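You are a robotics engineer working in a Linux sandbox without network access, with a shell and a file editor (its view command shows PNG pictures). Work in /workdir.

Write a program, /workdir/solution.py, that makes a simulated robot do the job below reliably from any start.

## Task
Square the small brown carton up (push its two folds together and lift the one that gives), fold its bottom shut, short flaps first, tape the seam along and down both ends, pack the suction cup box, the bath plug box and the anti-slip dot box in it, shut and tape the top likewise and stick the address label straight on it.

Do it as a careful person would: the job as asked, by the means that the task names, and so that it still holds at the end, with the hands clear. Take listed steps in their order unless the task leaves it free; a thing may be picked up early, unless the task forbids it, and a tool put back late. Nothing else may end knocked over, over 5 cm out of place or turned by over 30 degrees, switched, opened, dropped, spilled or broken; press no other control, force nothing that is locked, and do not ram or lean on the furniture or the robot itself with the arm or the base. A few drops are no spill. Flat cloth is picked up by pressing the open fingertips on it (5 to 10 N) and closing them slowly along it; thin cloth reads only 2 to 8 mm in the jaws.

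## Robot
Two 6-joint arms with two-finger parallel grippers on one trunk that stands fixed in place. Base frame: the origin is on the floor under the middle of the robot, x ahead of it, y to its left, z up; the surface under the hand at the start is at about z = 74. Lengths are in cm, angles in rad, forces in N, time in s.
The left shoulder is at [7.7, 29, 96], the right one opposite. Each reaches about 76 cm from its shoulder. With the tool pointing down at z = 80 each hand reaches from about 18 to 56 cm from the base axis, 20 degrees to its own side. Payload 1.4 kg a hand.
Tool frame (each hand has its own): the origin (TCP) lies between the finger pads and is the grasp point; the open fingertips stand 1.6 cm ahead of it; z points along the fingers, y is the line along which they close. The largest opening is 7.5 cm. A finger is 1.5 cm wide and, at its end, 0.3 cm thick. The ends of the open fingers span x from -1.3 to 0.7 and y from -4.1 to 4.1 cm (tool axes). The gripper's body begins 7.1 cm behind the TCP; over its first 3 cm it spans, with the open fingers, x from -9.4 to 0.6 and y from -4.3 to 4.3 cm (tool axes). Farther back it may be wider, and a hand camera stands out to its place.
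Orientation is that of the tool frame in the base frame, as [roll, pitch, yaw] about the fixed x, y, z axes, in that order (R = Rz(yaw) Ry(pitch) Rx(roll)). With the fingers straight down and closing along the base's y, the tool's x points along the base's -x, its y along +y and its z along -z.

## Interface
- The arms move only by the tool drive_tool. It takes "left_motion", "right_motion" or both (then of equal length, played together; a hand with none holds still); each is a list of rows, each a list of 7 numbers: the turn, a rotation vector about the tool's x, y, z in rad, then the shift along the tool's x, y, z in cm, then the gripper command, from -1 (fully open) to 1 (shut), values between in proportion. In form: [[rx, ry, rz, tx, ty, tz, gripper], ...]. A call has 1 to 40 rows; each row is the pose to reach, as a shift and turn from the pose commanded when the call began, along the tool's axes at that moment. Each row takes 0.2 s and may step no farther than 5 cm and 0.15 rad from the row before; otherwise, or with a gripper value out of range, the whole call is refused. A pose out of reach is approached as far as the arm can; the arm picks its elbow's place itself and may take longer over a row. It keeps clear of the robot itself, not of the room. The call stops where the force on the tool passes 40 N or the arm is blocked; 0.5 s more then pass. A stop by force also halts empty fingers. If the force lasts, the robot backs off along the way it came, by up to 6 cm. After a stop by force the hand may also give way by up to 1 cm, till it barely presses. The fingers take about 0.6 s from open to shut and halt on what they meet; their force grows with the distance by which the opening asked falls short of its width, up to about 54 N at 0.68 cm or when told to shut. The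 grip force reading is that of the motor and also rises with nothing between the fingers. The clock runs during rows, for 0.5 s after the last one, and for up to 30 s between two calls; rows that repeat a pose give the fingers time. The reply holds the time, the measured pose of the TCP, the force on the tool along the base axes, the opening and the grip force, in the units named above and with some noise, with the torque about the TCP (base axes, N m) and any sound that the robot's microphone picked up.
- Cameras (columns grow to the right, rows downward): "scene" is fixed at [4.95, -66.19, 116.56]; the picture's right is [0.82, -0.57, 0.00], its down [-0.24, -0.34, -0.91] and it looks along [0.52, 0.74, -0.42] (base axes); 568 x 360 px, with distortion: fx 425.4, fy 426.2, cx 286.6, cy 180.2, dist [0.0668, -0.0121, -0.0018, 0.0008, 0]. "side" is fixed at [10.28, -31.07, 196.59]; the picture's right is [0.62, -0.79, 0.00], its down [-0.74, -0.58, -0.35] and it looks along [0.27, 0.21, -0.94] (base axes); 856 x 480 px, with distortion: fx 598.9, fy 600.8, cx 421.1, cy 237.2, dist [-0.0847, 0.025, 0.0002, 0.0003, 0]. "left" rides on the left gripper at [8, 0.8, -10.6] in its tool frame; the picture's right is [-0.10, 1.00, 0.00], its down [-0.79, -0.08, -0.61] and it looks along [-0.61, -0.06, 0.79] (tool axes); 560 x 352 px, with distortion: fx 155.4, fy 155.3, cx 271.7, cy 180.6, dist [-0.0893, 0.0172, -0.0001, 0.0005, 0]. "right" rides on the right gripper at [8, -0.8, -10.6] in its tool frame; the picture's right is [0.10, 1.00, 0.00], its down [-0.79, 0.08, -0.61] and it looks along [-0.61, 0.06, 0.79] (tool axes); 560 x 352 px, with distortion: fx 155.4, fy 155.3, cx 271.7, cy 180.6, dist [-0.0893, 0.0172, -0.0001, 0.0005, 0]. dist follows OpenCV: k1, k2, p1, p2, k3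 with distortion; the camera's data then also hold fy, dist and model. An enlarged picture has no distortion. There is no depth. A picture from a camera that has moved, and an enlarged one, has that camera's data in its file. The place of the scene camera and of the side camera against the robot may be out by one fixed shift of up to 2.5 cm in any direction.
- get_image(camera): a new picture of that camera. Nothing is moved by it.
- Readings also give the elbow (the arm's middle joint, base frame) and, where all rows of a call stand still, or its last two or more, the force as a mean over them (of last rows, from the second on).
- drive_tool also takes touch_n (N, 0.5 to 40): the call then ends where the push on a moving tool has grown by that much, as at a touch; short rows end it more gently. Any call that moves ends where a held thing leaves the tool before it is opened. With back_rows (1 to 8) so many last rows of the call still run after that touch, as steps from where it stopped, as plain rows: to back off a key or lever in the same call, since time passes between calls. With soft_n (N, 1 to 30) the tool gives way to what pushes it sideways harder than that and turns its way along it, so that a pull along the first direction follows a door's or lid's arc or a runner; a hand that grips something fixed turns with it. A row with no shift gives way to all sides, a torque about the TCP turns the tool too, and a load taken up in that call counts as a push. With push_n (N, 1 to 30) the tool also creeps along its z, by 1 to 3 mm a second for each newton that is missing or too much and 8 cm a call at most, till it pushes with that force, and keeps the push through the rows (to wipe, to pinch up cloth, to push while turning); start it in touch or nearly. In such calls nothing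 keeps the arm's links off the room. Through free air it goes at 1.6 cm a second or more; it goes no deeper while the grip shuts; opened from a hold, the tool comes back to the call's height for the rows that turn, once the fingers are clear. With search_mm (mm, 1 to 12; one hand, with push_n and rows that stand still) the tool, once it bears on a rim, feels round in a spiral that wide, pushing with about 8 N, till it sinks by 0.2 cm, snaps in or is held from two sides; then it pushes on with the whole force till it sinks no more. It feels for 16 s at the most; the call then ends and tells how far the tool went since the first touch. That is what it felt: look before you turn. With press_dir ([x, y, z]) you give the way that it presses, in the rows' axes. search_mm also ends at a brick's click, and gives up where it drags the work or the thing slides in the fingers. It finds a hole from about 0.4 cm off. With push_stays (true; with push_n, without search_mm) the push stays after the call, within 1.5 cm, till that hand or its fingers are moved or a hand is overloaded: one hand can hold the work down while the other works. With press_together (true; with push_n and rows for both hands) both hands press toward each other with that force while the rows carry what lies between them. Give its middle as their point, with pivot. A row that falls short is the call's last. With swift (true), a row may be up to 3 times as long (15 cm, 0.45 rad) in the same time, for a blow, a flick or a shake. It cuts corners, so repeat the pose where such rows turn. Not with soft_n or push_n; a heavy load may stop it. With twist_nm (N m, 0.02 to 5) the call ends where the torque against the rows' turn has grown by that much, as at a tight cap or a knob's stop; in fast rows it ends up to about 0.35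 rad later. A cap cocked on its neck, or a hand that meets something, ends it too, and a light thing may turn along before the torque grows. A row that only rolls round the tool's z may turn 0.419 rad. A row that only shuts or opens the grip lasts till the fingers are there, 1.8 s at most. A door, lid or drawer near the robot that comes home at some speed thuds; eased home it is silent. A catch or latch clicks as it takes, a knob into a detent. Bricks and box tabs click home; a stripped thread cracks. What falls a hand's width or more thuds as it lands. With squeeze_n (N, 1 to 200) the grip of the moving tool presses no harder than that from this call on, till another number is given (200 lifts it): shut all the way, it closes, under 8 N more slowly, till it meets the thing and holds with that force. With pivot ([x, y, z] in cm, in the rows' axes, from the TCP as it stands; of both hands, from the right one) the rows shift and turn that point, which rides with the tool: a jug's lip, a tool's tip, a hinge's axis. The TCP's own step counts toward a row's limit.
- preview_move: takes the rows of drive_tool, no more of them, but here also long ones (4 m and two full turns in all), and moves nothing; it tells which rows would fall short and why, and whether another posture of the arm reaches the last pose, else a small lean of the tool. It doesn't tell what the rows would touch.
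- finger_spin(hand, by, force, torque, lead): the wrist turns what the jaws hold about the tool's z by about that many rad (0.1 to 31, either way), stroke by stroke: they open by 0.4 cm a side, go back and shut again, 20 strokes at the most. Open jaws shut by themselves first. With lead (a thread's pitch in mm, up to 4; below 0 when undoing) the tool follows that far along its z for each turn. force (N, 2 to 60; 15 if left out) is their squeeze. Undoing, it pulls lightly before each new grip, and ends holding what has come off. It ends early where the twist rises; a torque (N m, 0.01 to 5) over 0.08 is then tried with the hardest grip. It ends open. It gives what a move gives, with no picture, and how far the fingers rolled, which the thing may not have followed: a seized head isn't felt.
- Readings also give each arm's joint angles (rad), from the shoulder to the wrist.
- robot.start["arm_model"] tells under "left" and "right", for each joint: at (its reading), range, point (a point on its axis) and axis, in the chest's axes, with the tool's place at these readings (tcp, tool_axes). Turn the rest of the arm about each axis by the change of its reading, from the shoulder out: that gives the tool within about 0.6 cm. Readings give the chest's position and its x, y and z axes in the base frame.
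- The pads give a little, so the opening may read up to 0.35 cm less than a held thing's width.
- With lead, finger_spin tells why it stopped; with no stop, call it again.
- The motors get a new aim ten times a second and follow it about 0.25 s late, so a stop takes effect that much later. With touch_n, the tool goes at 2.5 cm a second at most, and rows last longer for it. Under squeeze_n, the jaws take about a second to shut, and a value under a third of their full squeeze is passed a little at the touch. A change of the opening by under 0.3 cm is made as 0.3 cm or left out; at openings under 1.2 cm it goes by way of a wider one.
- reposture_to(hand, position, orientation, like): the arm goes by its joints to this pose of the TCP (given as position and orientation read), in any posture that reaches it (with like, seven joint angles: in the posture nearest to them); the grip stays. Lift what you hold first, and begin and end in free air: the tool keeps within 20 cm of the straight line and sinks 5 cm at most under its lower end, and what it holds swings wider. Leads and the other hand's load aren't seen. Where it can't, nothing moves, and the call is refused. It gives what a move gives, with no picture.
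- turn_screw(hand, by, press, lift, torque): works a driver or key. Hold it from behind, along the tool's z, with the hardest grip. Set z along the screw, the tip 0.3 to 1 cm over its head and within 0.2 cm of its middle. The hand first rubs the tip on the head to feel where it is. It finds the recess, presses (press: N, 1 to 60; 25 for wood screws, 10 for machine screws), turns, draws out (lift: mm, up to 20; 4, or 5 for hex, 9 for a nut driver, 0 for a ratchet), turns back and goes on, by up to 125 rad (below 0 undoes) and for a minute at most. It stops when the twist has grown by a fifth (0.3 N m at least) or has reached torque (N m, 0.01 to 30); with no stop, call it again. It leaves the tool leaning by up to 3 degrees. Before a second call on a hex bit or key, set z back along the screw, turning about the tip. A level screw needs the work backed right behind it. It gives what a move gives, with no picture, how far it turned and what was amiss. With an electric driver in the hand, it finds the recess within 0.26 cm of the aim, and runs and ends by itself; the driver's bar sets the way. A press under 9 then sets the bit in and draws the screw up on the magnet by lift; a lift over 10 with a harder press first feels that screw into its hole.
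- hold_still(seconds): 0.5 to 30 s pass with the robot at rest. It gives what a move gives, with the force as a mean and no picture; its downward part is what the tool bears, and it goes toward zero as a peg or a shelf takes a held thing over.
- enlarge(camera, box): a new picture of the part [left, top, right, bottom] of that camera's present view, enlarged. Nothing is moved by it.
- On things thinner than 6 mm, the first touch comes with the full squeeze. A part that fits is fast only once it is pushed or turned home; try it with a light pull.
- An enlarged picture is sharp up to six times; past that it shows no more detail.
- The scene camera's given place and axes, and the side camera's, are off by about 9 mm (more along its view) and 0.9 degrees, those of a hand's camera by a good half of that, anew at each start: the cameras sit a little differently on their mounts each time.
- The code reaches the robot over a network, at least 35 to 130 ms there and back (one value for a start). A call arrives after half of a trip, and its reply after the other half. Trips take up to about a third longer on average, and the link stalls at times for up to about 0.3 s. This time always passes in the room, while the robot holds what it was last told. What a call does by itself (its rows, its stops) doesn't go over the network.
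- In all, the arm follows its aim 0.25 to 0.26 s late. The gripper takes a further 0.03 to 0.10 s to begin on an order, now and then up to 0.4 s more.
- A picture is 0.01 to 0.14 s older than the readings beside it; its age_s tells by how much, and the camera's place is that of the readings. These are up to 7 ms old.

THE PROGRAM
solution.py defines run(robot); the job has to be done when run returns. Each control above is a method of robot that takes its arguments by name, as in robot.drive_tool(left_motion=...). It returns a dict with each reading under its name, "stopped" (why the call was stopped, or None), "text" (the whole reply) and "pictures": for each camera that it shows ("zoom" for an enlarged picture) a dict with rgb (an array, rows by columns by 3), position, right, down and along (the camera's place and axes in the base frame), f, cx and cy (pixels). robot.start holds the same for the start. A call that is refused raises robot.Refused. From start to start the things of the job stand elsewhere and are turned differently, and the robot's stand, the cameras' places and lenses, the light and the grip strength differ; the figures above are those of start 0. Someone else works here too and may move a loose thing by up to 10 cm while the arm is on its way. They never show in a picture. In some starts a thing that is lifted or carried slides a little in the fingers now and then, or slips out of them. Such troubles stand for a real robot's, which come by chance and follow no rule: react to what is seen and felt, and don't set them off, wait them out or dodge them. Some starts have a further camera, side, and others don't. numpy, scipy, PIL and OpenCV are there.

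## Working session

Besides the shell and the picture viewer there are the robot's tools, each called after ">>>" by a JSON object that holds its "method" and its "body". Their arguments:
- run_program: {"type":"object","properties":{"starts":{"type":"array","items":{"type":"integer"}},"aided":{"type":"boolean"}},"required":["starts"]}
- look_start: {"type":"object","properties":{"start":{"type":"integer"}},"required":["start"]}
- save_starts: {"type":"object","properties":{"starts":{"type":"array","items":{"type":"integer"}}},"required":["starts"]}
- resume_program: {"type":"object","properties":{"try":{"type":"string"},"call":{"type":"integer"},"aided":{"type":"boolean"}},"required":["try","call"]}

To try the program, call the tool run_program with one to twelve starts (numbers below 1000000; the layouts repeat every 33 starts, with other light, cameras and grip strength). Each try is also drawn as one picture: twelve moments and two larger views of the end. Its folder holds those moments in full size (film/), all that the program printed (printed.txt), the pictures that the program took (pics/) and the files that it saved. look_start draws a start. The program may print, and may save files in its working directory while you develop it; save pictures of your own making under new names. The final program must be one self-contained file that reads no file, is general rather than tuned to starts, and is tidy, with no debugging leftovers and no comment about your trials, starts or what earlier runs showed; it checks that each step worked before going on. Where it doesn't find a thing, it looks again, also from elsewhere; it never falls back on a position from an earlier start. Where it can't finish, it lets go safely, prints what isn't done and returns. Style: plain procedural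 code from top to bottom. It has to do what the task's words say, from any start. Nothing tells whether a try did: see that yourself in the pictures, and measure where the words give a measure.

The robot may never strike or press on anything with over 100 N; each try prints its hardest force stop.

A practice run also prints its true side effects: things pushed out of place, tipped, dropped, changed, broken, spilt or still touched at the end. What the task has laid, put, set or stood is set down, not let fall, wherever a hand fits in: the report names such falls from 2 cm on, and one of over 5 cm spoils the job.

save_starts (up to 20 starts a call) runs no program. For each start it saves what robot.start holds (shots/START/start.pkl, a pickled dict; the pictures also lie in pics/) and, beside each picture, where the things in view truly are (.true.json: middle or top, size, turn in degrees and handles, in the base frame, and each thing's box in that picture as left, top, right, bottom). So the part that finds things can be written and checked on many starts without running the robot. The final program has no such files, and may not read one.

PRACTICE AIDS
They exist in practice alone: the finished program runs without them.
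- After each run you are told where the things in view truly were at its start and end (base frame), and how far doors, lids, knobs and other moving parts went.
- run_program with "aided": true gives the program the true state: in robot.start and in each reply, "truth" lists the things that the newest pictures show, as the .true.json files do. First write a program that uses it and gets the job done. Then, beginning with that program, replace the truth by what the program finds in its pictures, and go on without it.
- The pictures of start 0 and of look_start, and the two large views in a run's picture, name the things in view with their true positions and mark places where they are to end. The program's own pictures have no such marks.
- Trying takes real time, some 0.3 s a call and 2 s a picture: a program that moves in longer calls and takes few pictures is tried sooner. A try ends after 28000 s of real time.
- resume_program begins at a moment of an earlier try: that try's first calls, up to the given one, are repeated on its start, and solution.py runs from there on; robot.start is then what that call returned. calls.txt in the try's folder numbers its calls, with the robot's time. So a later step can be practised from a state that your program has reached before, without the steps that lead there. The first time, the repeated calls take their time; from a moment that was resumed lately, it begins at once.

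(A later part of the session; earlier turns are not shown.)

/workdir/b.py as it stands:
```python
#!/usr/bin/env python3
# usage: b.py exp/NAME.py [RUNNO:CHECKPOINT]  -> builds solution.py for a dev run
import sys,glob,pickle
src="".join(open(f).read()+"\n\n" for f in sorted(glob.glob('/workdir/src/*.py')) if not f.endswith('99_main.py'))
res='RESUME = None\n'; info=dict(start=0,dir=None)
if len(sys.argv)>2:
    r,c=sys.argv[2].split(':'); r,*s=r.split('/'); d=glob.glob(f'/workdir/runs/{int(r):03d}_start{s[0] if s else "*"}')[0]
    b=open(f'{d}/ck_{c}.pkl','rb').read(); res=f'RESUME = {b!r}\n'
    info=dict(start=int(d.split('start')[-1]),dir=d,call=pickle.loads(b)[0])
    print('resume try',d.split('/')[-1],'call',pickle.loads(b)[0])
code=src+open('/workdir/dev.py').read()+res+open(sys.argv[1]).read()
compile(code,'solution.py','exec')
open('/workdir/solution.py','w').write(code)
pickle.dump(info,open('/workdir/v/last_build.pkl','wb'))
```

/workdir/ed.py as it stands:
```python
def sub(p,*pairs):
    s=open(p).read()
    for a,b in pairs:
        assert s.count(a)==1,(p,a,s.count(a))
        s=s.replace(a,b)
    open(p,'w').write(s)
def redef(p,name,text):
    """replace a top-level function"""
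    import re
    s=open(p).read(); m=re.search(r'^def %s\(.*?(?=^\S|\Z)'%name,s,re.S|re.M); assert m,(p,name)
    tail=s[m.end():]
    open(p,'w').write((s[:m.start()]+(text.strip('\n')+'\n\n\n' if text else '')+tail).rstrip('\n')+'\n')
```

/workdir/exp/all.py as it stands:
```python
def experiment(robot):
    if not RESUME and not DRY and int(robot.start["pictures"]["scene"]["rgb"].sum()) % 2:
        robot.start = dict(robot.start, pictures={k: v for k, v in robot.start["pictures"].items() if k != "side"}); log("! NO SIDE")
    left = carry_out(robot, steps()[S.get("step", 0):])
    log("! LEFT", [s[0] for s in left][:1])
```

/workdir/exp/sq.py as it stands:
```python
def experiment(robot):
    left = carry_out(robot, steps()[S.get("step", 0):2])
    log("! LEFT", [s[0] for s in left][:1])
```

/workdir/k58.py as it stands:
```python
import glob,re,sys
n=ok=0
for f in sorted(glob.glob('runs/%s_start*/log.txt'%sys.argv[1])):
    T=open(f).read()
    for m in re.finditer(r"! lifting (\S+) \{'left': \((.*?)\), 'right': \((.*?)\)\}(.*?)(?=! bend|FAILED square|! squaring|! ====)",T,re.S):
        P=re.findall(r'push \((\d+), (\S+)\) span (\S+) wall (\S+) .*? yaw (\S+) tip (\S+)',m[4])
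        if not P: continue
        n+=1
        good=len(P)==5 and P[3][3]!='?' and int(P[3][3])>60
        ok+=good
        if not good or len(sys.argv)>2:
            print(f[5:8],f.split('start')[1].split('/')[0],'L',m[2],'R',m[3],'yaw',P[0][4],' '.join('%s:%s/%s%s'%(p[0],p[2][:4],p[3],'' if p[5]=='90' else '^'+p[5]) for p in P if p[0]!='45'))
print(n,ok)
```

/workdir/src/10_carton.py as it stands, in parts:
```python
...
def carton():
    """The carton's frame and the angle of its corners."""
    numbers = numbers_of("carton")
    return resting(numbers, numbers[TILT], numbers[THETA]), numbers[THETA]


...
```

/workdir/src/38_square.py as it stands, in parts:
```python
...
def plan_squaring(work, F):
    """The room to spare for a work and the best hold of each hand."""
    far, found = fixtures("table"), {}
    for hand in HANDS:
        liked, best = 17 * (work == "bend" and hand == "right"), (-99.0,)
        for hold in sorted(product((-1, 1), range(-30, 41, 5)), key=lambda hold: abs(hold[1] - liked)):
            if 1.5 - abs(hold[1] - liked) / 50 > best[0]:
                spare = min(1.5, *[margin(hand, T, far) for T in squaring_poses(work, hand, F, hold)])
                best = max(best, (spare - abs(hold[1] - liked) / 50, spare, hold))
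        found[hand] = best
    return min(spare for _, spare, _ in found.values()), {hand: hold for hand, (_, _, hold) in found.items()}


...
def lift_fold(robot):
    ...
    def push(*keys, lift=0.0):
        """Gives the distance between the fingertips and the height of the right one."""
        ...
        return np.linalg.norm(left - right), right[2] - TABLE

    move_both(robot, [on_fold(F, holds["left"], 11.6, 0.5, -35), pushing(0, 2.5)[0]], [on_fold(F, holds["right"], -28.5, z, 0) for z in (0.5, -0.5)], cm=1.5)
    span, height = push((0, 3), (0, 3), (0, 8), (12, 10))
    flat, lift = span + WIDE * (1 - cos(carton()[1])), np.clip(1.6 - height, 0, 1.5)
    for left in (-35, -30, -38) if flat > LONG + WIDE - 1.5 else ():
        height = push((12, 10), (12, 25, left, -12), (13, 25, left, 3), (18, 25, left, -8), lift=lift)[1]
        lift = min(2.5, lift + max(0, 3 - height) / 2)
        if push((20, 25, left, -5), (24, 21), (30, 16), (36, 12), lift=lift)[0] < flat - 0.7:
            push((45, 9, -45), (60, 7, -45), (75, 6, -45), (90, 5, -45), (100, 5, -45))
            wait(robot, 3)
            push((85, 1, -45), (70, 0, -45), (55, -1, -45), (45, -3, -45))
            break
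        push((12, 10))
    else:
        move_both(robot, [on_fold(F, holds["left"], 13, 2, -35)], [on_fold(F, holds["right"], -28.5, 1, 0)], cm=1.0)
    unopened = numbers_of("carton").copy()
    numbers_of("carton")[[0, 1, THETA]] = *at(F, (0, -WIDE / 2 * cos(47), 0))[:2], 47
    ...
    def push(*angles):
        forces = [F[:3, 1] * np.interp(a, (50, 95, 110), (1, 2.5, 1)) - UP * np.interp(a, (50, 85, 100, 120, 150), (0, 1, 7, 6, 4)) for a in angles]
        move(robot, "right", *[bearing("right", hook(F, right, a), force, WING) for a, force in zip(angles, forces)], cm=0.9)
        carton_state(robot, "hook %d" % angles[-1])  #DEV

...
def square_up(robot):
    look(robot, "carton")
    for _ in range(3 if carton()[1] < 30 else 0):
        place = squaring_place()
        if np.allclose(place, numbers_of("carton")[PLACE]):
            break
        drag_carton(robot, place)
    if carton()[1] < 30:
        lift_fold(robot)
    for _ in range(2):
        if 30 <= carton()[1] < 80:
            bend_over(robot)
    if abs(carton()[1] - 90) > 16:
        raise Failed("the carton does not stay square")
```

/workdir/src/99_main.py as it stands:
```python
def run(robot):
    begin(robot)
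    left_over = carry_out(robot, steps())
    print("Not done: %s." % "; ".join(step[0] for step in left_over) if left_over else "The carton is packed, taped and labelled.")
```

>>> {"method": "run_program", "body": {"starts": [298,308,326,225,177,265], "aided": true}}

```text
start 298: the program ran to its end; ended at 167 s after 73 calls; force stops 0; side effects: none; picture: runs/081_start298/film.png
truly, at the start (base frame, cm): small brown carton middle [43.0, 16.0, 74.2], turned -50.0 degrees; suction cup box middle [36.8, 41.9, 75.8], turned -62.0 degrees; small brown carton inside top [39.5, 13.2, 81.8], turned -50.0 degrees; bath plug box middle [23.5, 46.1, 75.5], turned 48.0 degrees; anti-slip dot box middle [26.0, 30.5, 75.3], turned -86.0 degrees; address label middle [49.9, 45.3, 81.5], turned -48.0 degrees; small brown carton left bottom flap middle [34.2, 13.3, 74.8], turned to 0.0 degrees (shut 90.0, open 0.0); small brown carton front bottom flap middle [36.1, 10.3, 74.2], turned to 0.0 degrees (shut 90.0, open 0.0); small brown carton back bottom flap middle [45.7, -1.2, 75.1], turned to 0.0 degrees (shut 90.0, open 0.0); small brown carton left wall middle [40.7, 18.7, 74.8], turned to 2.0 degrees (shut 90.0, open 0.0); small brown carton right bottom flap middle [48.3, -3.6, 74.4], turned to -0.0 degrees (shut 90.0, open 0.0); small brown carton left top flap middle [47.3, 24.2, 74.8], turned to 0.0 degrees (shut 90.0, open 0.0); small brown carton back wall middle [52.6, 4.5, 75.1], turned to 178.0 degrees (shut 90.0, open 0.0); small brown carton right wall middle [54.8, 1.8, 74.4], turned to 2.0 degrees (shut 90.0, open 0.0); label feeder middle [52.3, 47.5, 77.7], turned -48.0 degrees; small brown carton front top flap middle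 [49.8, 21.7, 74.2], turned to 0.0 degrees (shut 90.0, open 0.0)
truly, at the end (base frame, cm): small brown carton middle [41.8, 20.0, 74.2], turned -52.0 degrees; suction cup box middle [36.2, 45.3, 75.8], turned -70.0 degrees; small brown carton inside top [38.2, 17.3, 81.8], turned -52.0 degrees; bath plug box middle [23.5, 46.1, 75.5], turned 48.0 degrees; anti-slip dot box middle [17.3, 52.3, 75.3], turned -151.0 degrees; address label middle [49.9, 45.3, 81.5], turned -48.0 degrees; small brown carton left wall middle [34.9, 29.0, 81.9], turned to 90.7 degrees (shut 90.0, open 0.0); small brown carton right wall middle [48.5, 11.2, 81.9], turned to 90.7 degrees (shut 90.0, open 0.0); small brown carton left bottom flap middle [28.2, 23.8, 81.9], turned to 0.0 degrees (shut 90.0, open 0.0); small brown carton right top flap middle [55.3, 16.4, 81.9], turned to -0.0 degrees (shut 90.0, open 0.0); small brown carton right bottom flap middle [41.8, 6.1, 81.9], turned to -0.0 degrees (shut 90.0, open 0.0); small brown carton left top flap middle [41.6, 34.1, 81.9], turned to 1.1 degrees (shut 90.0, open 0.0); small brown carton back wall middle [41.6, 20.2, 89.5], turned to 89.3 degrees (shut 90.0, open 0.0); small brown carton back bottom flap middle [34.6, 14.8, 89.5], turned to 0.0 degrees (shut 90.0, open 0.0); small brown carton back top flap middle [48.7, 25.6, 89.5], turned to 0.0 degrees (shut 90.0, open 0.0); small brown carton front bottom flap middle [34.7, 14.6, 74.2], turned to 0.1 degrees (shut 90.0, open 0.0)
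truly, parts that move: small brown carton left bottom flap turns from 90 (shut) to 0 (open) degrees: 0 at the start, 0 to 0 on the way, 0 at the end; small brown carton front bottom flap turns from 90 (shut) to 0 (open) degrees: 0 at the start, 0 to 0.1 on the way, 0.1 at the end; small brown carton back bottom flap turns from 90 (shut) to 0 (open) degrees: 0 at the start, 0 to 0 on the way, 0 at the end; small brown carton left wall turns from 90 (shut) to 0 (open) degrees: 2 at the start, 2 to 135 on the way, 90.7 at the end; small brown carton right bottom flap turns from 90 (shut) to 0 (open) degrees: -0 at the start, -0 to -0 on the way, -0 at the end; small brown carton left top flap turns from 90 (shut) to 0 (open) degrees: 0 at the start, 0 to 5.1 on the way, 1.1 at the end; small brown carton back wall turns from 90 (shut) to 0 (open) degrees: 178 at the start, 45 to 178 on the way, 89.3 at the end; small brown carton right wall turns from 90 (shut) to 0 (open) degrees: 2 at the start, 2 to 135 on the way, 90.7 at the end

start 308: the program ran to its end; ended at 327 s after 143 calls; force stops 0; side effects: none; picture: runs/081_start308/film.png
truly, at the start (base frame, cm): suction cup box middle [46.7, 2.6, 75.8], turned -143.0 degrees; small brown carton inside top [36.2, -15.4, 81.8], turned -151.0 degrees; bath plug box middle [57.1, -7.0, 75.5], turned -61.0 degrees; anti-slip dot box middle [60.4, 8.6, 75.3], turned 169.0 degrees; address label middle [64.3, -14.4, 81.5], turned -137.0 degrees; door middle [34.7, 64.3, 99.9], turned to 0.0 degrees (shut 0.0, open 100.0); door lever middle [55.4, 44.2, 102.1], turned to -0.0 degrees (shut 0.0, open 40.0); small brown carton back wall middle [25.2, -26.5, 75.1], turned to 178.0 degrees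 (shut 90.0, open 0.0); small brown carton left wall middle [41.4, -17.7, 74.8], turned to 2.0 degrees (shut 90.0, open 0.0); small brown carton back bottom flap middle [20.9, -18.8, 75.1], turned to 0.0 degrees (shut 90.0, open 0.0); small brown carton back top flap middle [29.5, -34.3, 75.1], turned to 0.0 degrees (shut 90.0, open 0.0); small brown carton front bottom flap middle [34.1, -11.6, 74.2], turned to 0.0 degrees (shut 90.0, open 0.0); small brown carton front top flap middle [42.6, -27.1, 74.2], turned to 0.0 degrees (shut 90.0, open 0.0); small brown carton left bottom flap middle [37.3, -10.2, 74.8], turned to 0.0 degrees (shut 90.0, open 0.0); small brown carton left top flap middle [45.5, -25.1, 74.8], turned to 0.0 degrees (shut 90.0, open 0.0); small brown carton right bottom flap middle [18.0, -20.8, 74.4], turned to -0.0 degrees (shut 90.0, open 0.0)
truly, at the end (base frame, cm): small brown carton middle [40.4, -10.9, 74.2], turned -116.0 degrees; suction cup box middle [59.2, 20.3, 75.8], turned -120.0 degrees; small brown carton inside top [36.4, -9.0, 81.8], turned -116.0 degrees; bath plug box middle [62.1, -0.6, 75.5], turned -29.0 degrees; anti-slip dot box middle [60.4, 8.6, 75.3], turned 169.0 degrees; address label middle [64.3, -14.4, 81.5], turned -137.0 degrees; small brown carton right wall middle [35.3, -21.3, 81.9], turned to 87.0 degrees (shut 90.0, open 0.0); small brown carton left wall middle [45.2, -1.3, 81.9], turned to 87.0 degrees (shut 90.0, open 0.0); small brown carton left bottom flap middle [37.6, 2.5, 81.9], turned to -0.3 degrees (shut 90.0, open 0.0); small brown carton right bottom flap middle [27.7, -17.5, 81.8], turned to -0.1 degrees (shut 90.0, open 0.0); small brown carton right top flap middle [42.9, -25.1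, 81.8], turned to 0.0 degrees (shut 90.0, open 0.0); small brown carton left top flap middle [52.8, -5.1, 81.9], turned to 0.0 degrees (shut 90.0, open 0.0); small brown carton back wall middle [40.1, -11.6, 89.5], turned to 93.0 degrees (shut 90.0, open 0.0); leaflet middle [50.9, -46.9, 87.3], turned -136.0 degrees; small brown carton back bottom flap middle [32.1, -7.7, 89.5], turned to 0.5 degrees (shut 90.0, open 0.0); small brown carton back top flap middle [48.0, -15.6, 89.5], turned to 0.0 degrees (shut 90.0, open 0.0)
truly, parts that move: door turns from 0 (shut) to 100 (open) degrees: 0 at the start, 0 to 0 on the way, 0 at the end; door lever turns from 0 (shut) to 40 (open) degrees: -0 at the start, -0 to -0 on the way, -0 at the end; small brown carton back wall turns from 90 (shut) to 0 (open) degrees: 178 at the start, 45 to 178 on the way, 93 at the end; small brown carton left wall turns from 90 (shut) to 0 (open) degrees: 2 at the start, 2 to 135 on the way, 87 at the end; small brown carton back bottom flap turns from 90 (shut) to 0 (open) degrees: 0 at the start, 0 to 0.6 on the way, 0.5 at the end; small brown carton back top flap turns from 90 (shut) to 0 (open) degrees: 0 at the start, 0 to 0 on the way, 0 at the end; small brown carton front bottom flap turns from 90 (shut) to 0 (open) degrees: 0 at the start, 0 to 0.7 on the way, 0.7 at the end; small brown carton front top flap turns from 90 (shut) to 0 (open) degrees: 0 at the start, 0 to 0.4 on the way, 0.4 at the end
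Could not square the carton up: the suction cup box was moved.
Could not square the carton up: the carton does not stay square.

start 326: the program ran to its end; ended at 794 s after 321 calls; force stops 1, the hardest at 50 N; side effects: none; picture: runs/081_start326/film.png
truly, at the start (base frame, cm): suction cup box middle [42.1, 5.3, 75.8], turned 12.0 degrees; small brown carton inside top [30.6, -12.4, 81.8], turned -157.0 degrees; bath plug box middle [51.4, 0.4, 75.5], turned 47.0 degrees; anti-slip dot box middle [53.4, 16.5, 75.3], turned -87.0 degrees; address label middle [61.6, -12.2, 81.5], turned -139.0 degrees; small brown carton left top flap middle [38.9, -22.9, 74.8], turned to 0.0 degrees (shut 90.0, open 0.0); small brown carton front top flap middle [35.9, -24.7, 74.2], turned to 0.0 degrees (shut 90.0, open 0.0); leaflet middle [45.4, -41.5, 87.3], turned -131.0 degrees; small brown carton left wall middle [35.6, -15.1, 74.8], turned to 2.0 degrees (shut 90.0, open 0.0); small brown carton back top flap middle [22.1, -30.6, 75.1], turned to 0.0 degrees (shut 90.0, open 0.0); small brown carton back wall middle [18.6, -22.5, 75.1], turned to 178.0 degrees (shut 90.0, open 0.0); small brown carton left bottom flap middle [32.2, -7.3, 74.8], turned to 0.0 degrees (shut 90.0, open 0.0); small brown carton right top flap middle [18.7, -31.7, 74.4], turned to -0.0 degrees (shut 90.0, open 0.0); small brown carton front bottom flap middle [28.8, -8.4, 74.2], turned to 0.0 degrees (shut 90.0, open 0.0); small brown carton back bottom flap middle [15.0, -14.3, 75.1], turned to 0.0 degrees (shut 90.0, open 0.0); label feeder middle [63.8, -14.7, 77.7], turned -139.0 degrees
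truly, at the end (base frame, cm): small brown carton middle [40.2, -3.8, 74.2], turned -114.0 degrees; suction cup box middle [50.1, 27.6, 75.8], turned -30.0 degrees; bath plug box middle [67.9, 18.5, 75.5], turned 65.0 degrees; anti-slip dot box middle [58.6, 26.2, 75.3], turned -69.0 degrees; address label middle [61.6, -12.2, 81.5], turned -139.0 degrees; small brown carton left wall middle [44.6, 6.1, 81.9], turned to 87.5 degrees (shut 90.0, open 0.0); small brown carton right wall middle [35.4, -14.2, 81.9], turned to 87.5 degrees (shut 90.0, open 0.0); small brown carton left bottom flap middle [36.9, 9.7, 81.9], turned to -0.9 degrees (shut 90.0, open 0.0); small brown carton right top flap middle [43.2, -17.7, 81.8], turned to 0.5 degrees (shut 90.0, open 0.0); small brown carton right bottom flap middle [27.7, -10.7, 81.8], turned to 0.2 degrees (shut 90.0, open 0.0); small brown carton left top flap middle [52.4, 2.6, 81.9], turned to 0.2 degrees (shut 90.0, open 0.0); leaflet middle [46.2, -43.6, 87.3], turned -132.0 degrees; small brown carton back wall middle [39.9, -4.3, 89.5], turned to 92.5 degrees (shut 90.0, open 0.0); small brown carton back bottom flap middle [31.8, -0.7, 89.5], turned to 0.8 degrees (shut 90.0, open 0.0); small brown carton back top flap middle [48.0, -8.0, 89.5], turned to -0.1 degrees (shut 90.0, open 0.0); small brown carton front bottom flap middle [32.1, -0.1, 74.3], turned to 1.1 degrees (shut 90.0, open 0.0)
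truly, parts that move: small brown carton left top flap turns from 90 (shut) to 0 (open) degrees: 0 at the start, 0 to 0.6 on the way, 0.2 at the end; small brown carton front top flap turns from 90 (shut) to 0 (open) degrees: 0 at the start, 0 to 0.8 on the way, 0.8 at the end; small brown carton left wall turns from 90 (shut) to 0 (open) degrees: 2 at the start, 2 to 135 on the way, 87.5 at the end; small brown carton back top flap turns from 90 (shut) to 0 (open) degrees: 0 at the start, -1.3 to 0.5 on the way, -0.1 at the end; small brown carton back wall turns from 90 (shut) to 0 (open) degrees: 178 at the start, 45 to 178 on the way, 92.5 at the end; small brown carton left bottom flap turns from 90 (shut) to 0 (open) degrees: 0 at the start, -5.8 to 0 on the way, -0.9 at the end; small brown carton right top flap turns from 90 (shut) to 0 (open) degrees: -0 at the start, -0.1 to 1.3 on the way, 0.5 at the end; small brown carton front bottom flap turns from 90 (shut) to 0 (open) degrees: 0 at the start, 0 to 7.5 on the way, 1.1 at the end
Could not square the carton up: the hands were stopped on the folds.
Could not square the carton up: the carton does not stay square.
Could not square the carton up: the bath plug box slipped from the fingers.
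Could not square the carton up: the carton does not stay square.
Could not square the carton up: the carton does not stay square.

start 225: the program ran to its end; ended at 165 s after 74 calls; force stops 0; side effects: none; picture: runs/081_start225/film.png
truly, at the start (base frame, cm): small brown carton middle [37.7, -6.7, 74.2], turned -75.0 degrees; suction cup box middle [31.9, 16.7, 75.8], turned 71.0 degrees; small brown carton inside top [33.4, -7.9, 81.8], turned -75.0 degrees; bath plug box middle [32.3, 31.9, 75.5], turned 20.0 degrees; anti-slip dot box middle [44.9, 26.1, 75.3], turned -98.0 degrees; address label middle [56.5, 19.2, 81.5], turned -105.0 degrees; small brown carton left bottom flap middle [28.6, -5.5, 74.8], turned to 0.0 degrees (shut 90.0, open 0.0); small brown carton front bottom flap middle [29.2, -9.0, 74.2], turned to 0.0 degrees (shut 90.0, open 0.0); small brown carton left wall middle [36.8, -3.3, 74.8], turned to 2.0 degrees (shut 90.0, open 0.0); small brown carton back bottom flap middle [33.0, -23.5, 75.1], turned to 0.0 degrees (shut 90.0, open 0.0); small brown carton left top flap middle [45.0, -1.1, 74.8], turned to 0.0 degrees (shut 90.0, open 0.0); small brown carton back wall middle [41.6, -21.2, 75.1], turned to 178.0 degrees (shut 90.0, open 0.0); small brown carton front top flap middle [46.3, -4.4, 74.2], turned to 0.0 degrees (shut 90.0, open 0.0); small brown carton right bottom flap middle [34.3, -26.8, 74.4], turned to -0.0 degrees (shut 90.0, open 0.0); small brown carton right wall middle [42.5, -24.6, 74.4], turned to 2.0 degrees (shut 90.0, open 0.0); label feeder middle [59.7, 18.3, 77.7], turned -105.0 degrees
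truly, at the end (base frame, cm): small brown carton middle [37.2, -3.6, 74.2], turned -74.0 degrees; suction cup box middle [28.3, 20.1, 75.8], turned -150.0 degrees; small brown carton inside top [33.0, -4.8, 81.8], turned -74.0 degrees; bath plug box middle [32.3, 31.9, 75.5], turned 20.0 degrees; anti-slip dot box middle [44.9, 26.1, 75.3], turned -98.0 degrees; address label middle [56.5, 19.2, 81.5], turned -105.0 degrees; small brown carton right wall middle [40.4, -14.5, 81.9], turned to 88.6 degrees (shut 90.0, open 0.0); small brown carton right bottom flap middle [32.2, -16.8, 81.8], turned to -0.0 degrees (shut 90.0, open 0.0); small brown carton left wall middle [34.2, 7.0, 81.9], turned to 88.6 degrees (shut 90.0, open 0.0); small brown carton right top flap middle [48.5, -12.1, 81.8], turned to -0.0 degrees (shut 90.0, open 0.0); small brown carton left bottom flap middle [26.0, 4.7, 81.9], turned to 0.0 degrees (shut 90.0, open 0.0); small brown carton left top flap middle [42.4, 9.4, 81.9], turned to 0.0 degrees (shut 90.0, open 0.0); blue tape gun middle [46.6, -45.9, 76.9], turned 13.0 degrees; small brown carton back wall middle [37.3, -3.9, 89.5], turned to 91.4 degrees (shut 90.0, open 0.0); small brown carton back bottom flap middle [28.8, -6.4, 89.5], turned to 0.0 degrees (shut 90.0, open 0.0); small brown carton back top flap middle [45.9, -1.5, 89.5], turned to 0.0 degrees (shut 90.0, open 0.0)
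truly, parts that move: small brown carton left bottom flap turns from 90 (shut) to 0 (open) degrees: 0 at the start, 0 to 0 on the way, 0 at the end; small brown carton front bottom flap turns from 90 (shut) to 0 (open) degrees: 0 at the start, 0 to 0.2 on the way, 0.2 at the end; small brown carton left wall turns from 90 (shut) to 0 (open) degrees: 2 at the start, 2 to 135 on the way, 88.6 at the end; small brown carton back bottom flap turns from 90 (shut) to 0 (open) degrees: 0 at the start, 0 to 0 on the way, 0 at the end; small brown carton left top flap turns from 90 (shut) to 0 (open) degrees: 0 at the start, 0 to 0 on the way, 0 at the end; small brown carton back wall turns from 90 (shut) to 0 (open) degrees: 178 at the start, 45 to 178 on the way, 91.4 at the end; small brown carton front top flap turns from 90 (shut) to 0 (open) degrees: 0 at the start, 0 to 0.3 on the way, 0.3 at the end; small brown carton right bottom flap turns from 90 (shut) to 0 (open) degrees: -0 at the start, -0 to -0 on the way, -0 at the end

start 177: the program ran to its end; ended at 142 s after 55 calls; force stops 0; side effects: none; picture: runs/081_start177/film.png
truly, at the start (base frame, cm): small brown carton middle [36.7, -10.3, 74.2], turned -78.0 degrees; suction cup box middle [26.0, 9.9, 75.8], turned -158.0 degrees; small brown carton inside top [32.3, -11.2, 81.8], turned -78.0 degrees; bath plug box middle [39.6, 11.7, 75.5], turned -171.0 degrees; anti-slip dot box middle [30.6, 29.5, 75.3], turned 61.0 degrees; address label middle [47.5, 18.5, 81.5], turned -77.0 degrees; small brown carton left bottom flap middle [27.7, -8.6, 74.8], turned to 0.0 degrees (shut 90.0, open 0.0); small brown carton front bottom flap middle [28.0, -12.1, 74.2], turned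 to 0.0 degrees (shut 90.0, open 0.0); small brown carton left wall middle [36.0, -6.8, 74.8], turned to 2.0 degrees (shut 90.0, open 0.0); label feeder middle [50.8, 19.3, 77.7], turned -77.0 degrees; small brown carton left top flap middle [44.3, -5.1, 74.8], turned to 0.0 degrees (shut 90.0, open 0.0); small brown carton back bottom flap middle [31.2, -26.8, 75.1], turned to 0.0 degrees (shut 90.0, open 0.0); small brown carton front top flap middle [45.4, -8.4, 74.2], turned to 0.0 degrees (shut 90.0, open 0.0); small brown carton back wall middle [39.9, -24.9, 75.1], turned to 178.0 degrees (shut 90.0, open 0.0); small brown carton right bottom flap middle [32.3, -30.1, 74.4], turned to -0.0 degrees (shut 90.0, open 0.0); small brown carton right wall middle [40.6, -28.4, 74.4], turned to 2.0 degrees (shut 90.0, open 0.0)
truly, at the end (base frame, cm): small brown carton middle [36.6, -7.8, 74.2], turned -76.0 degrees; suction cup box middle [25.7, 9.9, 75.8], turned -158.0 degrees; small brown carton inside top [32.3, -8.9, 81.8], turned -76.0 degrees; bath plug box middle [39.5, 10.3, 75.5], turned -167.0 degrees; anti-slip dot box middle [30.6, 29.5, 75.3], turned 61.0 degrees; address label middle [47.5, 18.5, 81.5], turned -77.0 degrees; small brown carton right wall middle [39.4, -18.7, 81.9], turned to 89.7 degrees (shut 90.0, open 0.0); small brown carton right bottom flap middle [31.2, -20.8, 81.8], turned to -0.0 degrees (shut 90.0, open 0.0); small brown carton left wall middle [33.9, 3.0, 81.9], turned to 89.7 degrees (shut 90.0, open 0.0); small brown carton right top flap middle [47.6, -16.6, 81.8], turned to -0.0 degrees (shut 90.0, open 0.0); small brown carton left bottom flap middle [25.7, 0.9, 81.9], turned to 0.1 degrees (shut 90.0, open 0.0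); small brown carton left top flap middle [42.1, 5.0, 81.9], turned to 0.7 degrees (shut 90.0, open 0.0); small brown carton back wall middle [36.7, -7.9, 89.5], turned to 90.3 degrees (shut 90.0, open 0.0); label feeder middle [50.8, 19.3, 77.7], turned -77.0 degrees; blue tape gun middle [43.4, -50.9, 76.9], turned 12.0 degrees; small brown carton back bottom flap middle [28.0, -10.1, 89.5], turned to 0.0 degrees (shut 90.0, open 0.0)
truly, parts that move: small brown carton left bottom flap turns from 90 (shut) to 0 (open) degrees: 0 at the start, 0 to 0.1 on the way, 0.1 at the end; small brown carton front bottom flap turns from 90 (shut) to 0 (open) degrees: 0 at the start, 0 to 0 on the way, 0 at the end; small brown carton left wall turns from 90 (shut) to 0 (open) degrees: 2 at the start, 2 to 135 on the way, 89.7 at the end; small brown carton left top flap turns from 90 (shut) to 0 (open) degrees: 0 at the start, 0 to 0.7 on the way, 0.7 at the end; small brown carton back bottom flap turns from 90 (shut) to 0 (open) degrees: 0 at the start, 0 to 0 on the way, 0 at the end; small brown carton front top flap turns from 90 (shut) to 0 (open) degrees: 0 at the start, 0 to 0 on the way, 0 at the end; small brown carton back wall turns from 90 (shut) to 0 (open) degrees: 178 at the start, 45 to 178 on the way, 90.3 at the end; small brown carton right bottom flap turns from 90 (shut) to 0 (open) degrees: -0 at the start, -0 to -0 on the way, -0 at the end

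start 265: the program ran to its end; ended at 175 s after 74 calls; force stops 0; side effects: none; picture: runs/081_start265/film.png
truly, at the start (base frame, cm): small brown carton middle [43.0, 16.0, 74.2], turned -50.0 degrees; suction cup box middle [36.8, 41.9, 75.8], turned -62.0 degrees; small brown carton inside top [39.5, 13.2, 81.8], turned -50.0 degrees; bath plug box middle [23.5, 46.1, 75.5], turned 48.0 degrees; anti-slip dot box middle [26.0, 30.5, 75.3], turned -86.0 degrees; address label middle [49.9, 45.3, 81.5], turned -48.0 degrees; small brown carton left bottom flap middle [34.2, 13.3, 74.8], turned to 0.0 degrees (shut 90.0, open 0.0); small brown carton front bottom flap middle [36.1, 10.3, 74.2], turned to 0.0 degrees (shut 90.0, open 0.0); small brown carton back bottom flap middle [45.7, -1.2, 75.1], turned to 0.0 degrees (shut 90.0, open 0.0); small brown carton left wall middle [40.7, 18.7, 74.8], turned to 2.0 degrees (shut 90.0, open 0.0); spare tape roll middle [31.8, 66.9, 76.4], turned -139.0 degrees; label feeder middle [52.3, 47.5, 77.7], turned -48.0 degrees; small brown carton right bottom flap middle [48.3, -3.6, 74.4], turned to -0.0 degrees (shut 90.0, open 0.0); spare tape roll middle [45.0, 64.0, 76.4], turned -139.0 degrees; small brown carton back wall middle [52.6, 4.5, 75.1], turned to 178.0 degrees (shut 90.0, open 0.0); small brown carton left top flap middle [47.3, 24.2, 74.8], turned to 0.0 degrees (shut 90.0, open 0.0)
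truly, at the end (base frame, cm): small brown carton middle [41.5, 20.2, 74.2], turned -50.0 degrees; suction cup box middle [36.0, 45.3, 75.8], turned -69.0 degrees; small brown carton inside top [38.1, 17.3, 81.8], turned -50.0 degrees; bath plug box middle [23.5, 46.1, 75.5], turned 48.0 degrees; anti-slip dot box middle [17.1, 52.3, 75.3], turned 30.0 degrees; address label middle [49.9, 45.3, 81.5], turned -48.0 degrees; small brown carton left wall middle [34.1, 28.8, 81.9], turned to 90.4 degrees (shut 90.0, open 0.0); small brown carton right wall middle [48.7, 11.8, 81.9], turned to 90.4 degrees (shut 90.0, open 0.0); small brown carton left bottom flap middle [27.7, 23.3, 81.9], turned to 0.0 degrees (shut 90.0, open 0.0); small brown carton right bottom flap middle [42.2, 6.3, 81.9], turned to -0.0 degrees (shut 90.0, open 0.0); small brown carton right top flap middle [55.1, 17.3, 81.9], turned to -0.0 degrees (shut 90.0, open 0.0); small brown carton left top flap middle [40.7, 34.2, 81.9], turned to 1.2 degrees (shut 90.0, open 0.0); small brown carton back wall middle [41.4, 20.3, 89.5], turned to 89.6 degrees (shut 90.0, open 0.0); small brown carton back bottom flap middle [34.6, 14.6, 89.5], turned to 0.0 degrees (shut 90.0, open 0.0); small brown carton back top flap middle [48.1, 26.1, 89.5], turned to 0.0 degrees (shut 90.0, open 0.0); small brown carton front bottom flap middle [34.7, 14.5, 74.2], turned to 0.2 degrees (shut 90.0, open 0.0)
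truly, parts that move: small brown carton left bottom flap turns from 90 (shut) to 0 (open) degrees: 0 at the start, 0 to 0 on the way, 0 at the end; small brown carton front bottom flap turns from 90 (shut) to 0 (open) degrees: 0 at the start, 0 to 0.2 on the way, 0.2 at the end; small brown carton back bottom flap turns from 90 (shut) to 0 (open) degrees: 0 at the start, 0 to 0 on the way, 0 at the end; small brown carton left wall turns from 90 (shut) to 0 (open) degrees: 2 at the start, 2 to 135 on the way, 90.4 at the end; small brown carton right bottom flap turns from 90 (shut) to 0 (open) degrees: -0 at the start, -0 to -0 on the way, -0 at the end; small brown carton back wall turns from 90 (shut) to 0 (open) degrees: 178 at the start, 45 to 178 on the way, 89.6 at the end; small brown carton left top flap turns from 90 (shut) to 0 (open) degrees: 0 at the start, 0 to 2.4 on the way, 1.2 at the end; small brown carton front top flap turns from 90 (shut) to 0 (open) degrees: 0 at the start, 0 to 0.1 on the way, 0.1 at the end
```

```bash
cd /workdir; python k58.py '081' all | sed 's/-1, //g' | cut -c1-170; grep -h -A7 "lifting" runs/081_start308/log.txt | head -0; grep -E "push|tips" runs/081_start308/log.txt | head -8 | cut -c1-120; grep -E "push|tips|stopped|FAILED|drag|squaring" runs/081_start326/log.txt | head -24 | cut -c1-150; grep "#4. see\|#5. see\|moved" runs/081_start177/log.txt | grep -i "bath\|suct" | head -5 | cut -c1-120
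```

```text
081 177 L 0 R 0 yaw 12 12:36.7/2 18:35.9/13 36:35.4/32 100:24.0/102
081 225 L 0 R 0 yaw 15 12:36.5/2 18:35.6/14 36:35.1/32 100:23.8/102
081 265 L 0 R 30 yaw 39 12:36.4/2 18:35.3/13 36:35.3/30 100:22.9/106
081 298 L 0 R 30 yaw 38 12:36.3/2 18:35.2/14 36:35.1/32 100:22.9/106
081 308 L 10 R -20 yaw -30 12:36.6/2 18:35.4/15 36:32.1/2 100:22.5/2
081 308 L 5 R -20 yaw -27 12:36.5/8 18:35.4/15 36:35.2/32 100:24.0/100
081 326 L 15 R -20 yaw -36 12:36.6/2 18:35.3/17 36:36.1/18^95 12:36.6/7
081 326 L 10 R -15 yaw -30 12:36.4/10 18:35.3/18 36:35.0/34 100:23.8/101
081 326 L 15 R -20 yaw -32 12:36.3/16 18:35.3/20 36:36.1/17^97 12:36.4/13 18:35.0/22 36:33.6/17 100:21.6/17
081 326 L 5 R -20 yaw -29 12:36.4/20^91 18:35.8/20^92 36:36.0/17^100 100:23.2/15
081 326 L 0 R -10 yaw -23 12:35.9/25 18:33.9/39 36:31.4/58 100:23.6/98^88
11 7
  push (12, 10) span 36.61 wall 2 |   0   0   0  -0 | [ 35.3 -20.7  75.4] yaw -30 tip 90
     tips [-1.35 11.42  0.02] [ -0.57 -25.15   1.77] 0.00
  push (18, 25) span 35.46 wall 15 |   0   0   0  -0 | [ 35.4 -20.5  76.3] yaw -29 tip 90
     tips [-1.23 10.81  0.21] [ -0.2  -24.5    3.34] 0.00
  push (36, 12) span 32.15 wall 2 |   1   1  -0  -0 | [ 35.1 -20.9  74.7] yaw -30 tip 90
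     tips [-1.33 11.25  0.04] [ -0.18 -19.98   7.57] 0.00
  push (100, 5) span 22.52 wall 2 |   0   1  -0  -0 | [ 34.7 -21.6  74.7] yaw -29 tip 90
     tips [-1.16 11.12  0.01] [-0.27 -7.21 13.06] 0.00
! squaring place [ 25. -19. -67.] [ 34. -16. -37.] 0.92
! drag [ 0.  13.  -0.  -0.3 -1. ] [ 8.  -8.  -0.3  0.  -1. ]
! squaring place [ 35. -17. -38.] [ 35. -17. -38.] 0.75
  push (12, 10) span 36.61 wall 2 |   0   0   0   ? | [ 35.8 -15.2  75.6] yaw -36 tip 90
     tips [-1.46 11.23 -0.1 ] [ -0.28 -25.32   1.88] 0.00
  push (18, 25) span 35.35 wall 17 |   0   0   0   ? | [ 35.8 -14.8  76.6] yaw -36 tip 90
     tips [-1.61 10.58  0.03] [ -0.6  -24.54   3.89] 0.00
  push (36, 12) span 36.14 wall 18 |   5   5  -3   ? | [ 35.8 -14.5  77.9] yaw -36 tip 95
     tips [-1.38 11.36 -0.05] [ -0.78 -24.08   6.98] 0.00
  push (12, 10) span 36.64 wall 7 |   1   1  -1   ? | [ 36.1 -15.2  75.3] yaw -35 tip 90
     tips [-1.38 11.43 -0.05] [ -0.3  -25.15   1.81] 0.00
   #92 drive_tool stopped in row 7 (left hand): the force on the tool passed its limit at 50 N (the readings are from after the stop); the commanded p
!! FAILED square the carton up the hands were stopped on the folds
! squaring place [ 32. -19. -33.] [ 32. -13. -23.] 1.07
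! drag [ 0. 13.  0.  0. -1.] [  0. -13.   0.   0.  -1.]
! squaring place [ 33. -12. -18.] [ 33. -15. -28.] 1.20
! drag [ 0. 13.  0.  0. -1.] [  0. -13.   0.   0.  -1.]
! squaring place [ 33. -15. -33.] [ 36. -15. -33.] 0.84
! drag [ 0. 13.  0.  0. -1.] [  0. -13.   0.   0.  -1.]
  push (12, 10) span 36.45 wall 10 |   0   1  -1   0 | [ 36.5 -13.2  75.7] yaw -30 tip 90
     tips [-1.38 11.31 -0.13] [ -0.19 -25.05   2.  ] 0.00
  push (18, 25) span 35.34 wall 18 |   0   1  -1   0 | [ 36.4 -12.9  76.6] yaw -31 tip 90
     tips [-1.57 10.7  -0.02] [ -0.77 -24.4    3.96] 0.00
  push (36, 12) span 35.05 wall 34 |   0   1  -1   0 | [ 36.9 -12.1  78.6] yaw -31 tip 90
```

```bash
cd /workdir && export OMP_NUM_THREADS=1 && cat > e1.py <<'EOF'
from ed import *
sub('src/38_square.py',('''        for hold in sorted(product((-1, 1), range(-30, 41, 5)), key=lambda hold: abs(hold[1] - liked)):
''','''        holds = [(sign, slant) for sign, slant in product((-1, 1), range(-30, 41, 5)) if sign * slant <= 10 or (work, hand) != ("lift", "right")]
        for hold in sorted(holds, key=lambda hold: abs(hold[1] - liked)):
'''),
('''"""The room to spare for a work and the best hold of each hand."""''','''"""The room to spare for a work and the best hold of each hand; a fold slips off fingers whose slanting edge lies low."""'''),
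("(24, 21), (30, 16), (36, 12), lift=lift)","(24, 22), (30, 18), (36, 13), lift=lift)"),
("push((45, 9, -45), (60, 7, -45)","push((45, 10, -45), (60, 7, -45)"),
("for _ in range(3 if carton()[1] < 30 else 0):","for _ in range(4 if carton()[1] < 30 else 0):"))
EOF
python e1.py; python plan.py 11,29 "squaring|lifting|FAIL|pinch" | cut -c1-120; ./b.py exp/sq.py
```

```text
11 OK t781 cpu 48 pinch 2 pass 8 gun 2
 ! squaring place [32. -23. -61.] [38. -20. -31.] 1.20
 ! squaring place [38. -20. -31.] [38. -20. -31.] 1.20
 ! lifting 1.50 {'left': (-1, 15), 'right': (-1, -10)}
 ! pinch 5.0 left [0, 3.5, -45, 1] 15 [40. -10. 46.]
 ! pinch 6.5 right [0, 3.5, 0, 1] 25 [40. -12. 52.]
29 OK t835 cpu 81 pinch 2 pass 10 gun 2
 ! squaring place [25. -19. -67.] [34. -19. -37.] -0.53
 ! squaring place [34. -19. -37.] [34. -16. -27.] 0.44
 ! squaring place [34. -16. -27.] [34. -16. -27.] 0.72
 ! lifting 0.72 {'left': (-1, 0), 'right': (-1, -10)}
 ! pinch 4.8 left [0, 3.5, -30, 1] 35 [40. -4. 46.]
 ! pinch 6.5 right [0, 0, 0, 1] 15 [36. -6. 46.]
```

```bash
cd /workdir && ./b.py exp/all.py
```

```text
(no output)
```

>>> {"method": "run_program", "body": {"starts": [341,359], "aided": true}}

```text
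start 341: the program ran to its end; ended at 1361 s after 283 calls; force stops 0; side effects: none; picture: runs/082_start341/film.png
truly, at the start (base frame, cm): suction cup box middle [46.7, 2.6, 75.8], turned -143.0 degrees; small brown carton inside top [36.2, -15.4, 81.8], turned -151.0 degrees; bath plug box middle [57.1, -7.0, 75.5], turned -61.0 degrees; anti-slip dot box middle [60.4, 8.6, 75.3], turned 169.0 degrees; address label middle [64.3, -14.4, 81.5], turned -137.0 degrees; small brown carton back wall middle [25.2, -26.5, 75.1], turned to 178.0 degrees (shut 90.0, open 0.0); small brown carton back top flap middle [29.5, -34.3, 75.1], turned to 0.0 degrees (shut 90.0, open 0.0); small brown carton back bottom flap middle [20.9, -18.8, 75.1], turned to 0.0 degrees (shut 90.0, open 0.0); door middle [34.7, 64.3, 99.9], turned to 0.0 degrees (shut 0.0, open 100.0); small brown carton right bottom flap middle [18.0, -20.8, 74.4], turned to -0.0 degrees (shut 90.0, open 0.0); small brown carton left wall middle [41.4, -17.7, 74.8], turned to 2.0 degrees (shut 90.0, open 0.0); small brown carton front top flap middle [42.6, -27.1, 74.2], turned to 0.0 degrees (shut 90.0, open 0.0); small brown carton front bottom flap middle [34.1, -11.6, 74.2], turned to 0.0 degrees (shut 90.0, open 0.0); small brown carton left top flap middle [45.5, -25.1, 74.8], turned to 0.0 degrees (shut 90.0, open 0.0); small brown carton left bottom flap middle [37.3, -10.2, 74.8], turned to 0.0 degrees (shut 90.0, open 0.0); door lever middle [55.4, 44.2, 102.1], turned to -0.0 degrees (shut 0.0, open 40.0)
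truly, at the end (base frame, cm): small brown carton middle [53.3, 6.2, 78.0], turned -123.0 degrees; suction cup box middle [58.7, 17.1, 75.8], turned -179.0 degrees; small brown carton inside top [48.1, 6.4, 85.2], turned -123.0 degrees; bath plug box middle [60.9, 2.1, 75.5], turned -33.0 degrees; anti-slip dot box middle [60.4, 8.6, 75.3], turned 169.0 degrees; address label middle [64.3, -14.4, 81.5], turned -137.0 degrees; small brown carton left bottom flap middle [47.9, 13.6, 84.8], turned to 0.0 degrees (shut 90.0, open 0.0); small brown carton back wall middle [45.7, -5.7, 83.6], turned to 139.1 degrees (shut 90.0, open 0.0); small brown carton left wall middle [55.1, 9.0, 84.8], turned to 40.9 degrees (shut 90.0, open 0.0); small brown carton back top flap middle [53.1, -10.5, 83.6], turned to 0.0 degrees (shut 90.0, open 0.0); small brown carton back bottom flap middle [38.2, -0.9, 83.6], turned to 0.0 degrees (shut 90.0, open 0.0); small brown carton left top flap middle [62.2, 4.4, 84.8], turned to 0.5 degrees (shut 90.0, open 0.0); small brown carton right bottom flap middle [36.7, -3.9, 76.8], turned to -0.0 degrees (shut 90.0, open 0.0); small brown carton front bottom flap middle [45.8, 11.0, 78.0], turned to 0.0 degrees (shut 90.0, open 0.0); small brown carton front top flap middle [60.8, 1.4, 78.0], turned to 0.1 degrees (shut 90.0, open 0.0); door lever middle [55.4, 44.2, 102.1], turned to -0.0 degrees (shut 0.0, open 40.0)
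truly, parts that move: small brown carton back wall turns from 90 (shut) to 0 (open) degrees: 178 at the start, 81 to 178 on the way, 139.1 at the end; small brown carton back top flap turns from 90 (shut) to 0 (open) degrees: 0 at the start, 0 to 0 on the way, 0 at the end; small brown carton back bottom flap turns from 90 (shut) to 0 (open) degrees: 0 at the start, 0 to 0 on the way, 0 at the end; door turns from 0 (shut) to 100 (open) degrees: 0 at the start, 0 to 0 on the way, 0 at the end; small brown carton right bottom flap turns from 90 (shut) to 0 (open) degrees: -0 at the start, -0 to -0 on the way, -0 at the end; small brown carton left wall turns from 90 (shut) to 0 (open) degrees: 2 at the start, 2 to 99 on the way, 40.9 at the end; small brown carton front top flap turns from 90 (shut) to 0 (open) degrees: 0 at the start, 0 to 0.1 on the way, 0.1 at the end; small brown carton front bottom flap turns from 90 (shut) to 0 (open) degrees: 0 at the start, 0 to 0 on the way, 0 at the end
Could not square the carton up: the carton is not to be seen.
Could not get clear: the carton is not to be seen.
Could not square the carton up: the carton is not to be seen.
Could not get clear: the carton is not to be seen.
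Could not square the carton up: the carton is not to be seen.
Could not get clear: the carton is not to be seen.
Could not square the carton up: the suction cup box is not to be seen.
Could not get clear: the carton is not to be seen.
Could not square the carton up: the carton is not to be seen.
Could not get clear: the carton is not to be seen.
Could not square the carton up: the carton is not to be seen.
Could not get clear: the carton is not to be seen.

start 359: the program ran to its end; ended at 1246 s after 617 calls; force stops 0; side effects: none; picture: runs/082_start359/film.png
truly, at the start (base frame, cm): suction cup box middle [42.1, 5.3, 75.8], turned 12.0 degrees; small brown carton inside top [30.6, -12.4, 81.8], turned -157.0 degrees; bath plug box middle [51.4, 0.4, 75.5], turned 47.0 degrees; anti-slip dot box middle [53.4, 16.5, 75.3], turned -87.0 degrees; address label middle [61.6, -12.2, 81.5], turned -139.0 degrees; door lever middle [47.4, 50.1, 102.1], turned to -0.0 degrees (shut 0.0, open 40.0); small brown carton left top flap middle [38.9, -22.9, 74.8], turned to 0.0 degrees (shut 90.0, open 0.0); small brown carton left wall middle [35.6, -15.1, 74.8], turned to 2.0 degrees (shut 90.0, open 0.0); small brown carton front top flap middle [35.9, -24.7, 74.2], turned to 0.0 degrees (shut 90.0, open 0.0); small brown carton left bottom flap middle [32.2, -7.3, 74.8], turned to 0.0 degrees (shut 90.0, open 0.0); small brown carton front bottom flap middle [28.8, -8.4, 74.2], turned to 0.0 degrees (shut 90.0, open 0.0); small brown carton back wall middle [18.6, -22.5, 75.1], turned to 178.0 degrees (shut 90.0, open 0.0); small brown carton back top flap middle [22.1, -30.6, 75.1], turned to 0.0 degrees (shut 90.0, open 0.0); door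 middle [25.9, 69.3, 99.9], turned to 0.0 degrees (shut 0.0, open 100.0); leaflet middle [45.4, -41.5, 87.3], turned -131.0 degrees; small brown carton back bottom flap middle [15.0, -14.3, 75.1], turned to 0.0 degrees (shut 90.0, open 0.0)
truly, at the end (base frame, cm): small brown carton middle [41.3, -1.8, 79.2], turned -28.0 degrees; suction cup box middle [36.2, -13.1, 76.5], turned 152.0 degrees; small brown carton inside top [37.7, -8.6, 74.8], turned -28.0 degrees; bath plug box middle [45.7, -8.8, 76.2], turned 152.0 degrees; anti-slip dot box middle [35.4, -4.1, 76.0], turned -28.0 degrees; address label middle [39.5, -5.8, 84.5], turned -118.0 degrees; door lever middle [47.4, 50.1, 102.1], turned to -0.0 degrees (shut 0.0, open 40.0); leaflet middle [46.3, -42.1, 87.3], turned -131.0 degrees; small brown carton back top flap middle [36.2, -12.2, 84.3], turned to 90.2 degrees (shut 90.0, open 0.0); small brown carton back wall middle [34.4, -15.6, 79.2], turned to 91.3 degrees (shut 90.0, open 0.0); small brown carton right top flap middle [44.3, -12.2, 83.9], turned to 90.0 degrees (shut 90.0, open 0.0); small brown carton left top flap middle [31.4, -5.2, 83.9], turned to 90.0 degrees (shut 90.0, open 0.0); small brown carton right wall middle [47.7, -14.0, 79.2], turned to 88.7 degrees (shut 90.0, open 0.0); small brown carton front top flap middle [39.5, -5.2, 84.3], turned to 90.3 degrees (shut 90.0, open 0.0); small brown carton back bottom flap middle [36.2, -12.2, 74.2], turned to 90.0 degrees (shut 90.0, open 0.0); small brown carton left wall middle [28.0, -3.5, 79.2], turned to 88.7 degrees (shut 90.0, open 0.0)
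truly, parts that move: door lever turns from 0 (shut) to 40 (open) degrees: -0 at the start, -0 to -0 on the way, -0 at the end; small brown carton left top flap turns from 90 (shut) to 0 (open) degrees: 0 at the start, -3.5 to 149.4 on the way, 90 at the end; small brown carton left wall turns from 90 (shut) to 0 (open) degrees: 2 at the start, 2 to 135 on the way, 88.7 at the end; small brown carton front top flap turns from 90 (shut) to 0 (open) degrees: 0 at the start, -7.8 to 90.3 on the way, 90.3 at the end; small brown carton left bottom flap turns from 90 (shut) to 0 (open) degrees: 0 at the start, 0 to 164.4 on the way, 89.7 at the end; small brown carton front bottom flap turns from 90 (shut) to 0 (open) degrees: 0 at the start, -2.1 to 90.6 on the way, 90 at the end; small brown carton back wall turns from 90 (shut) to 0 (open) degrees: 178 at the start, 45 to 178 on the way, 91.3 at the end; small brown carton back top flap turns from 90 (shut) to 0 (open) degrees: 0 at the start, -1.4 to 90.3 on the way, 90.2 at the end
Could not square the carton up: the bath plug box slipped from the fingers.
Could not fold the short bottom flaps: the bath plug box slipped from the fingers.
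```

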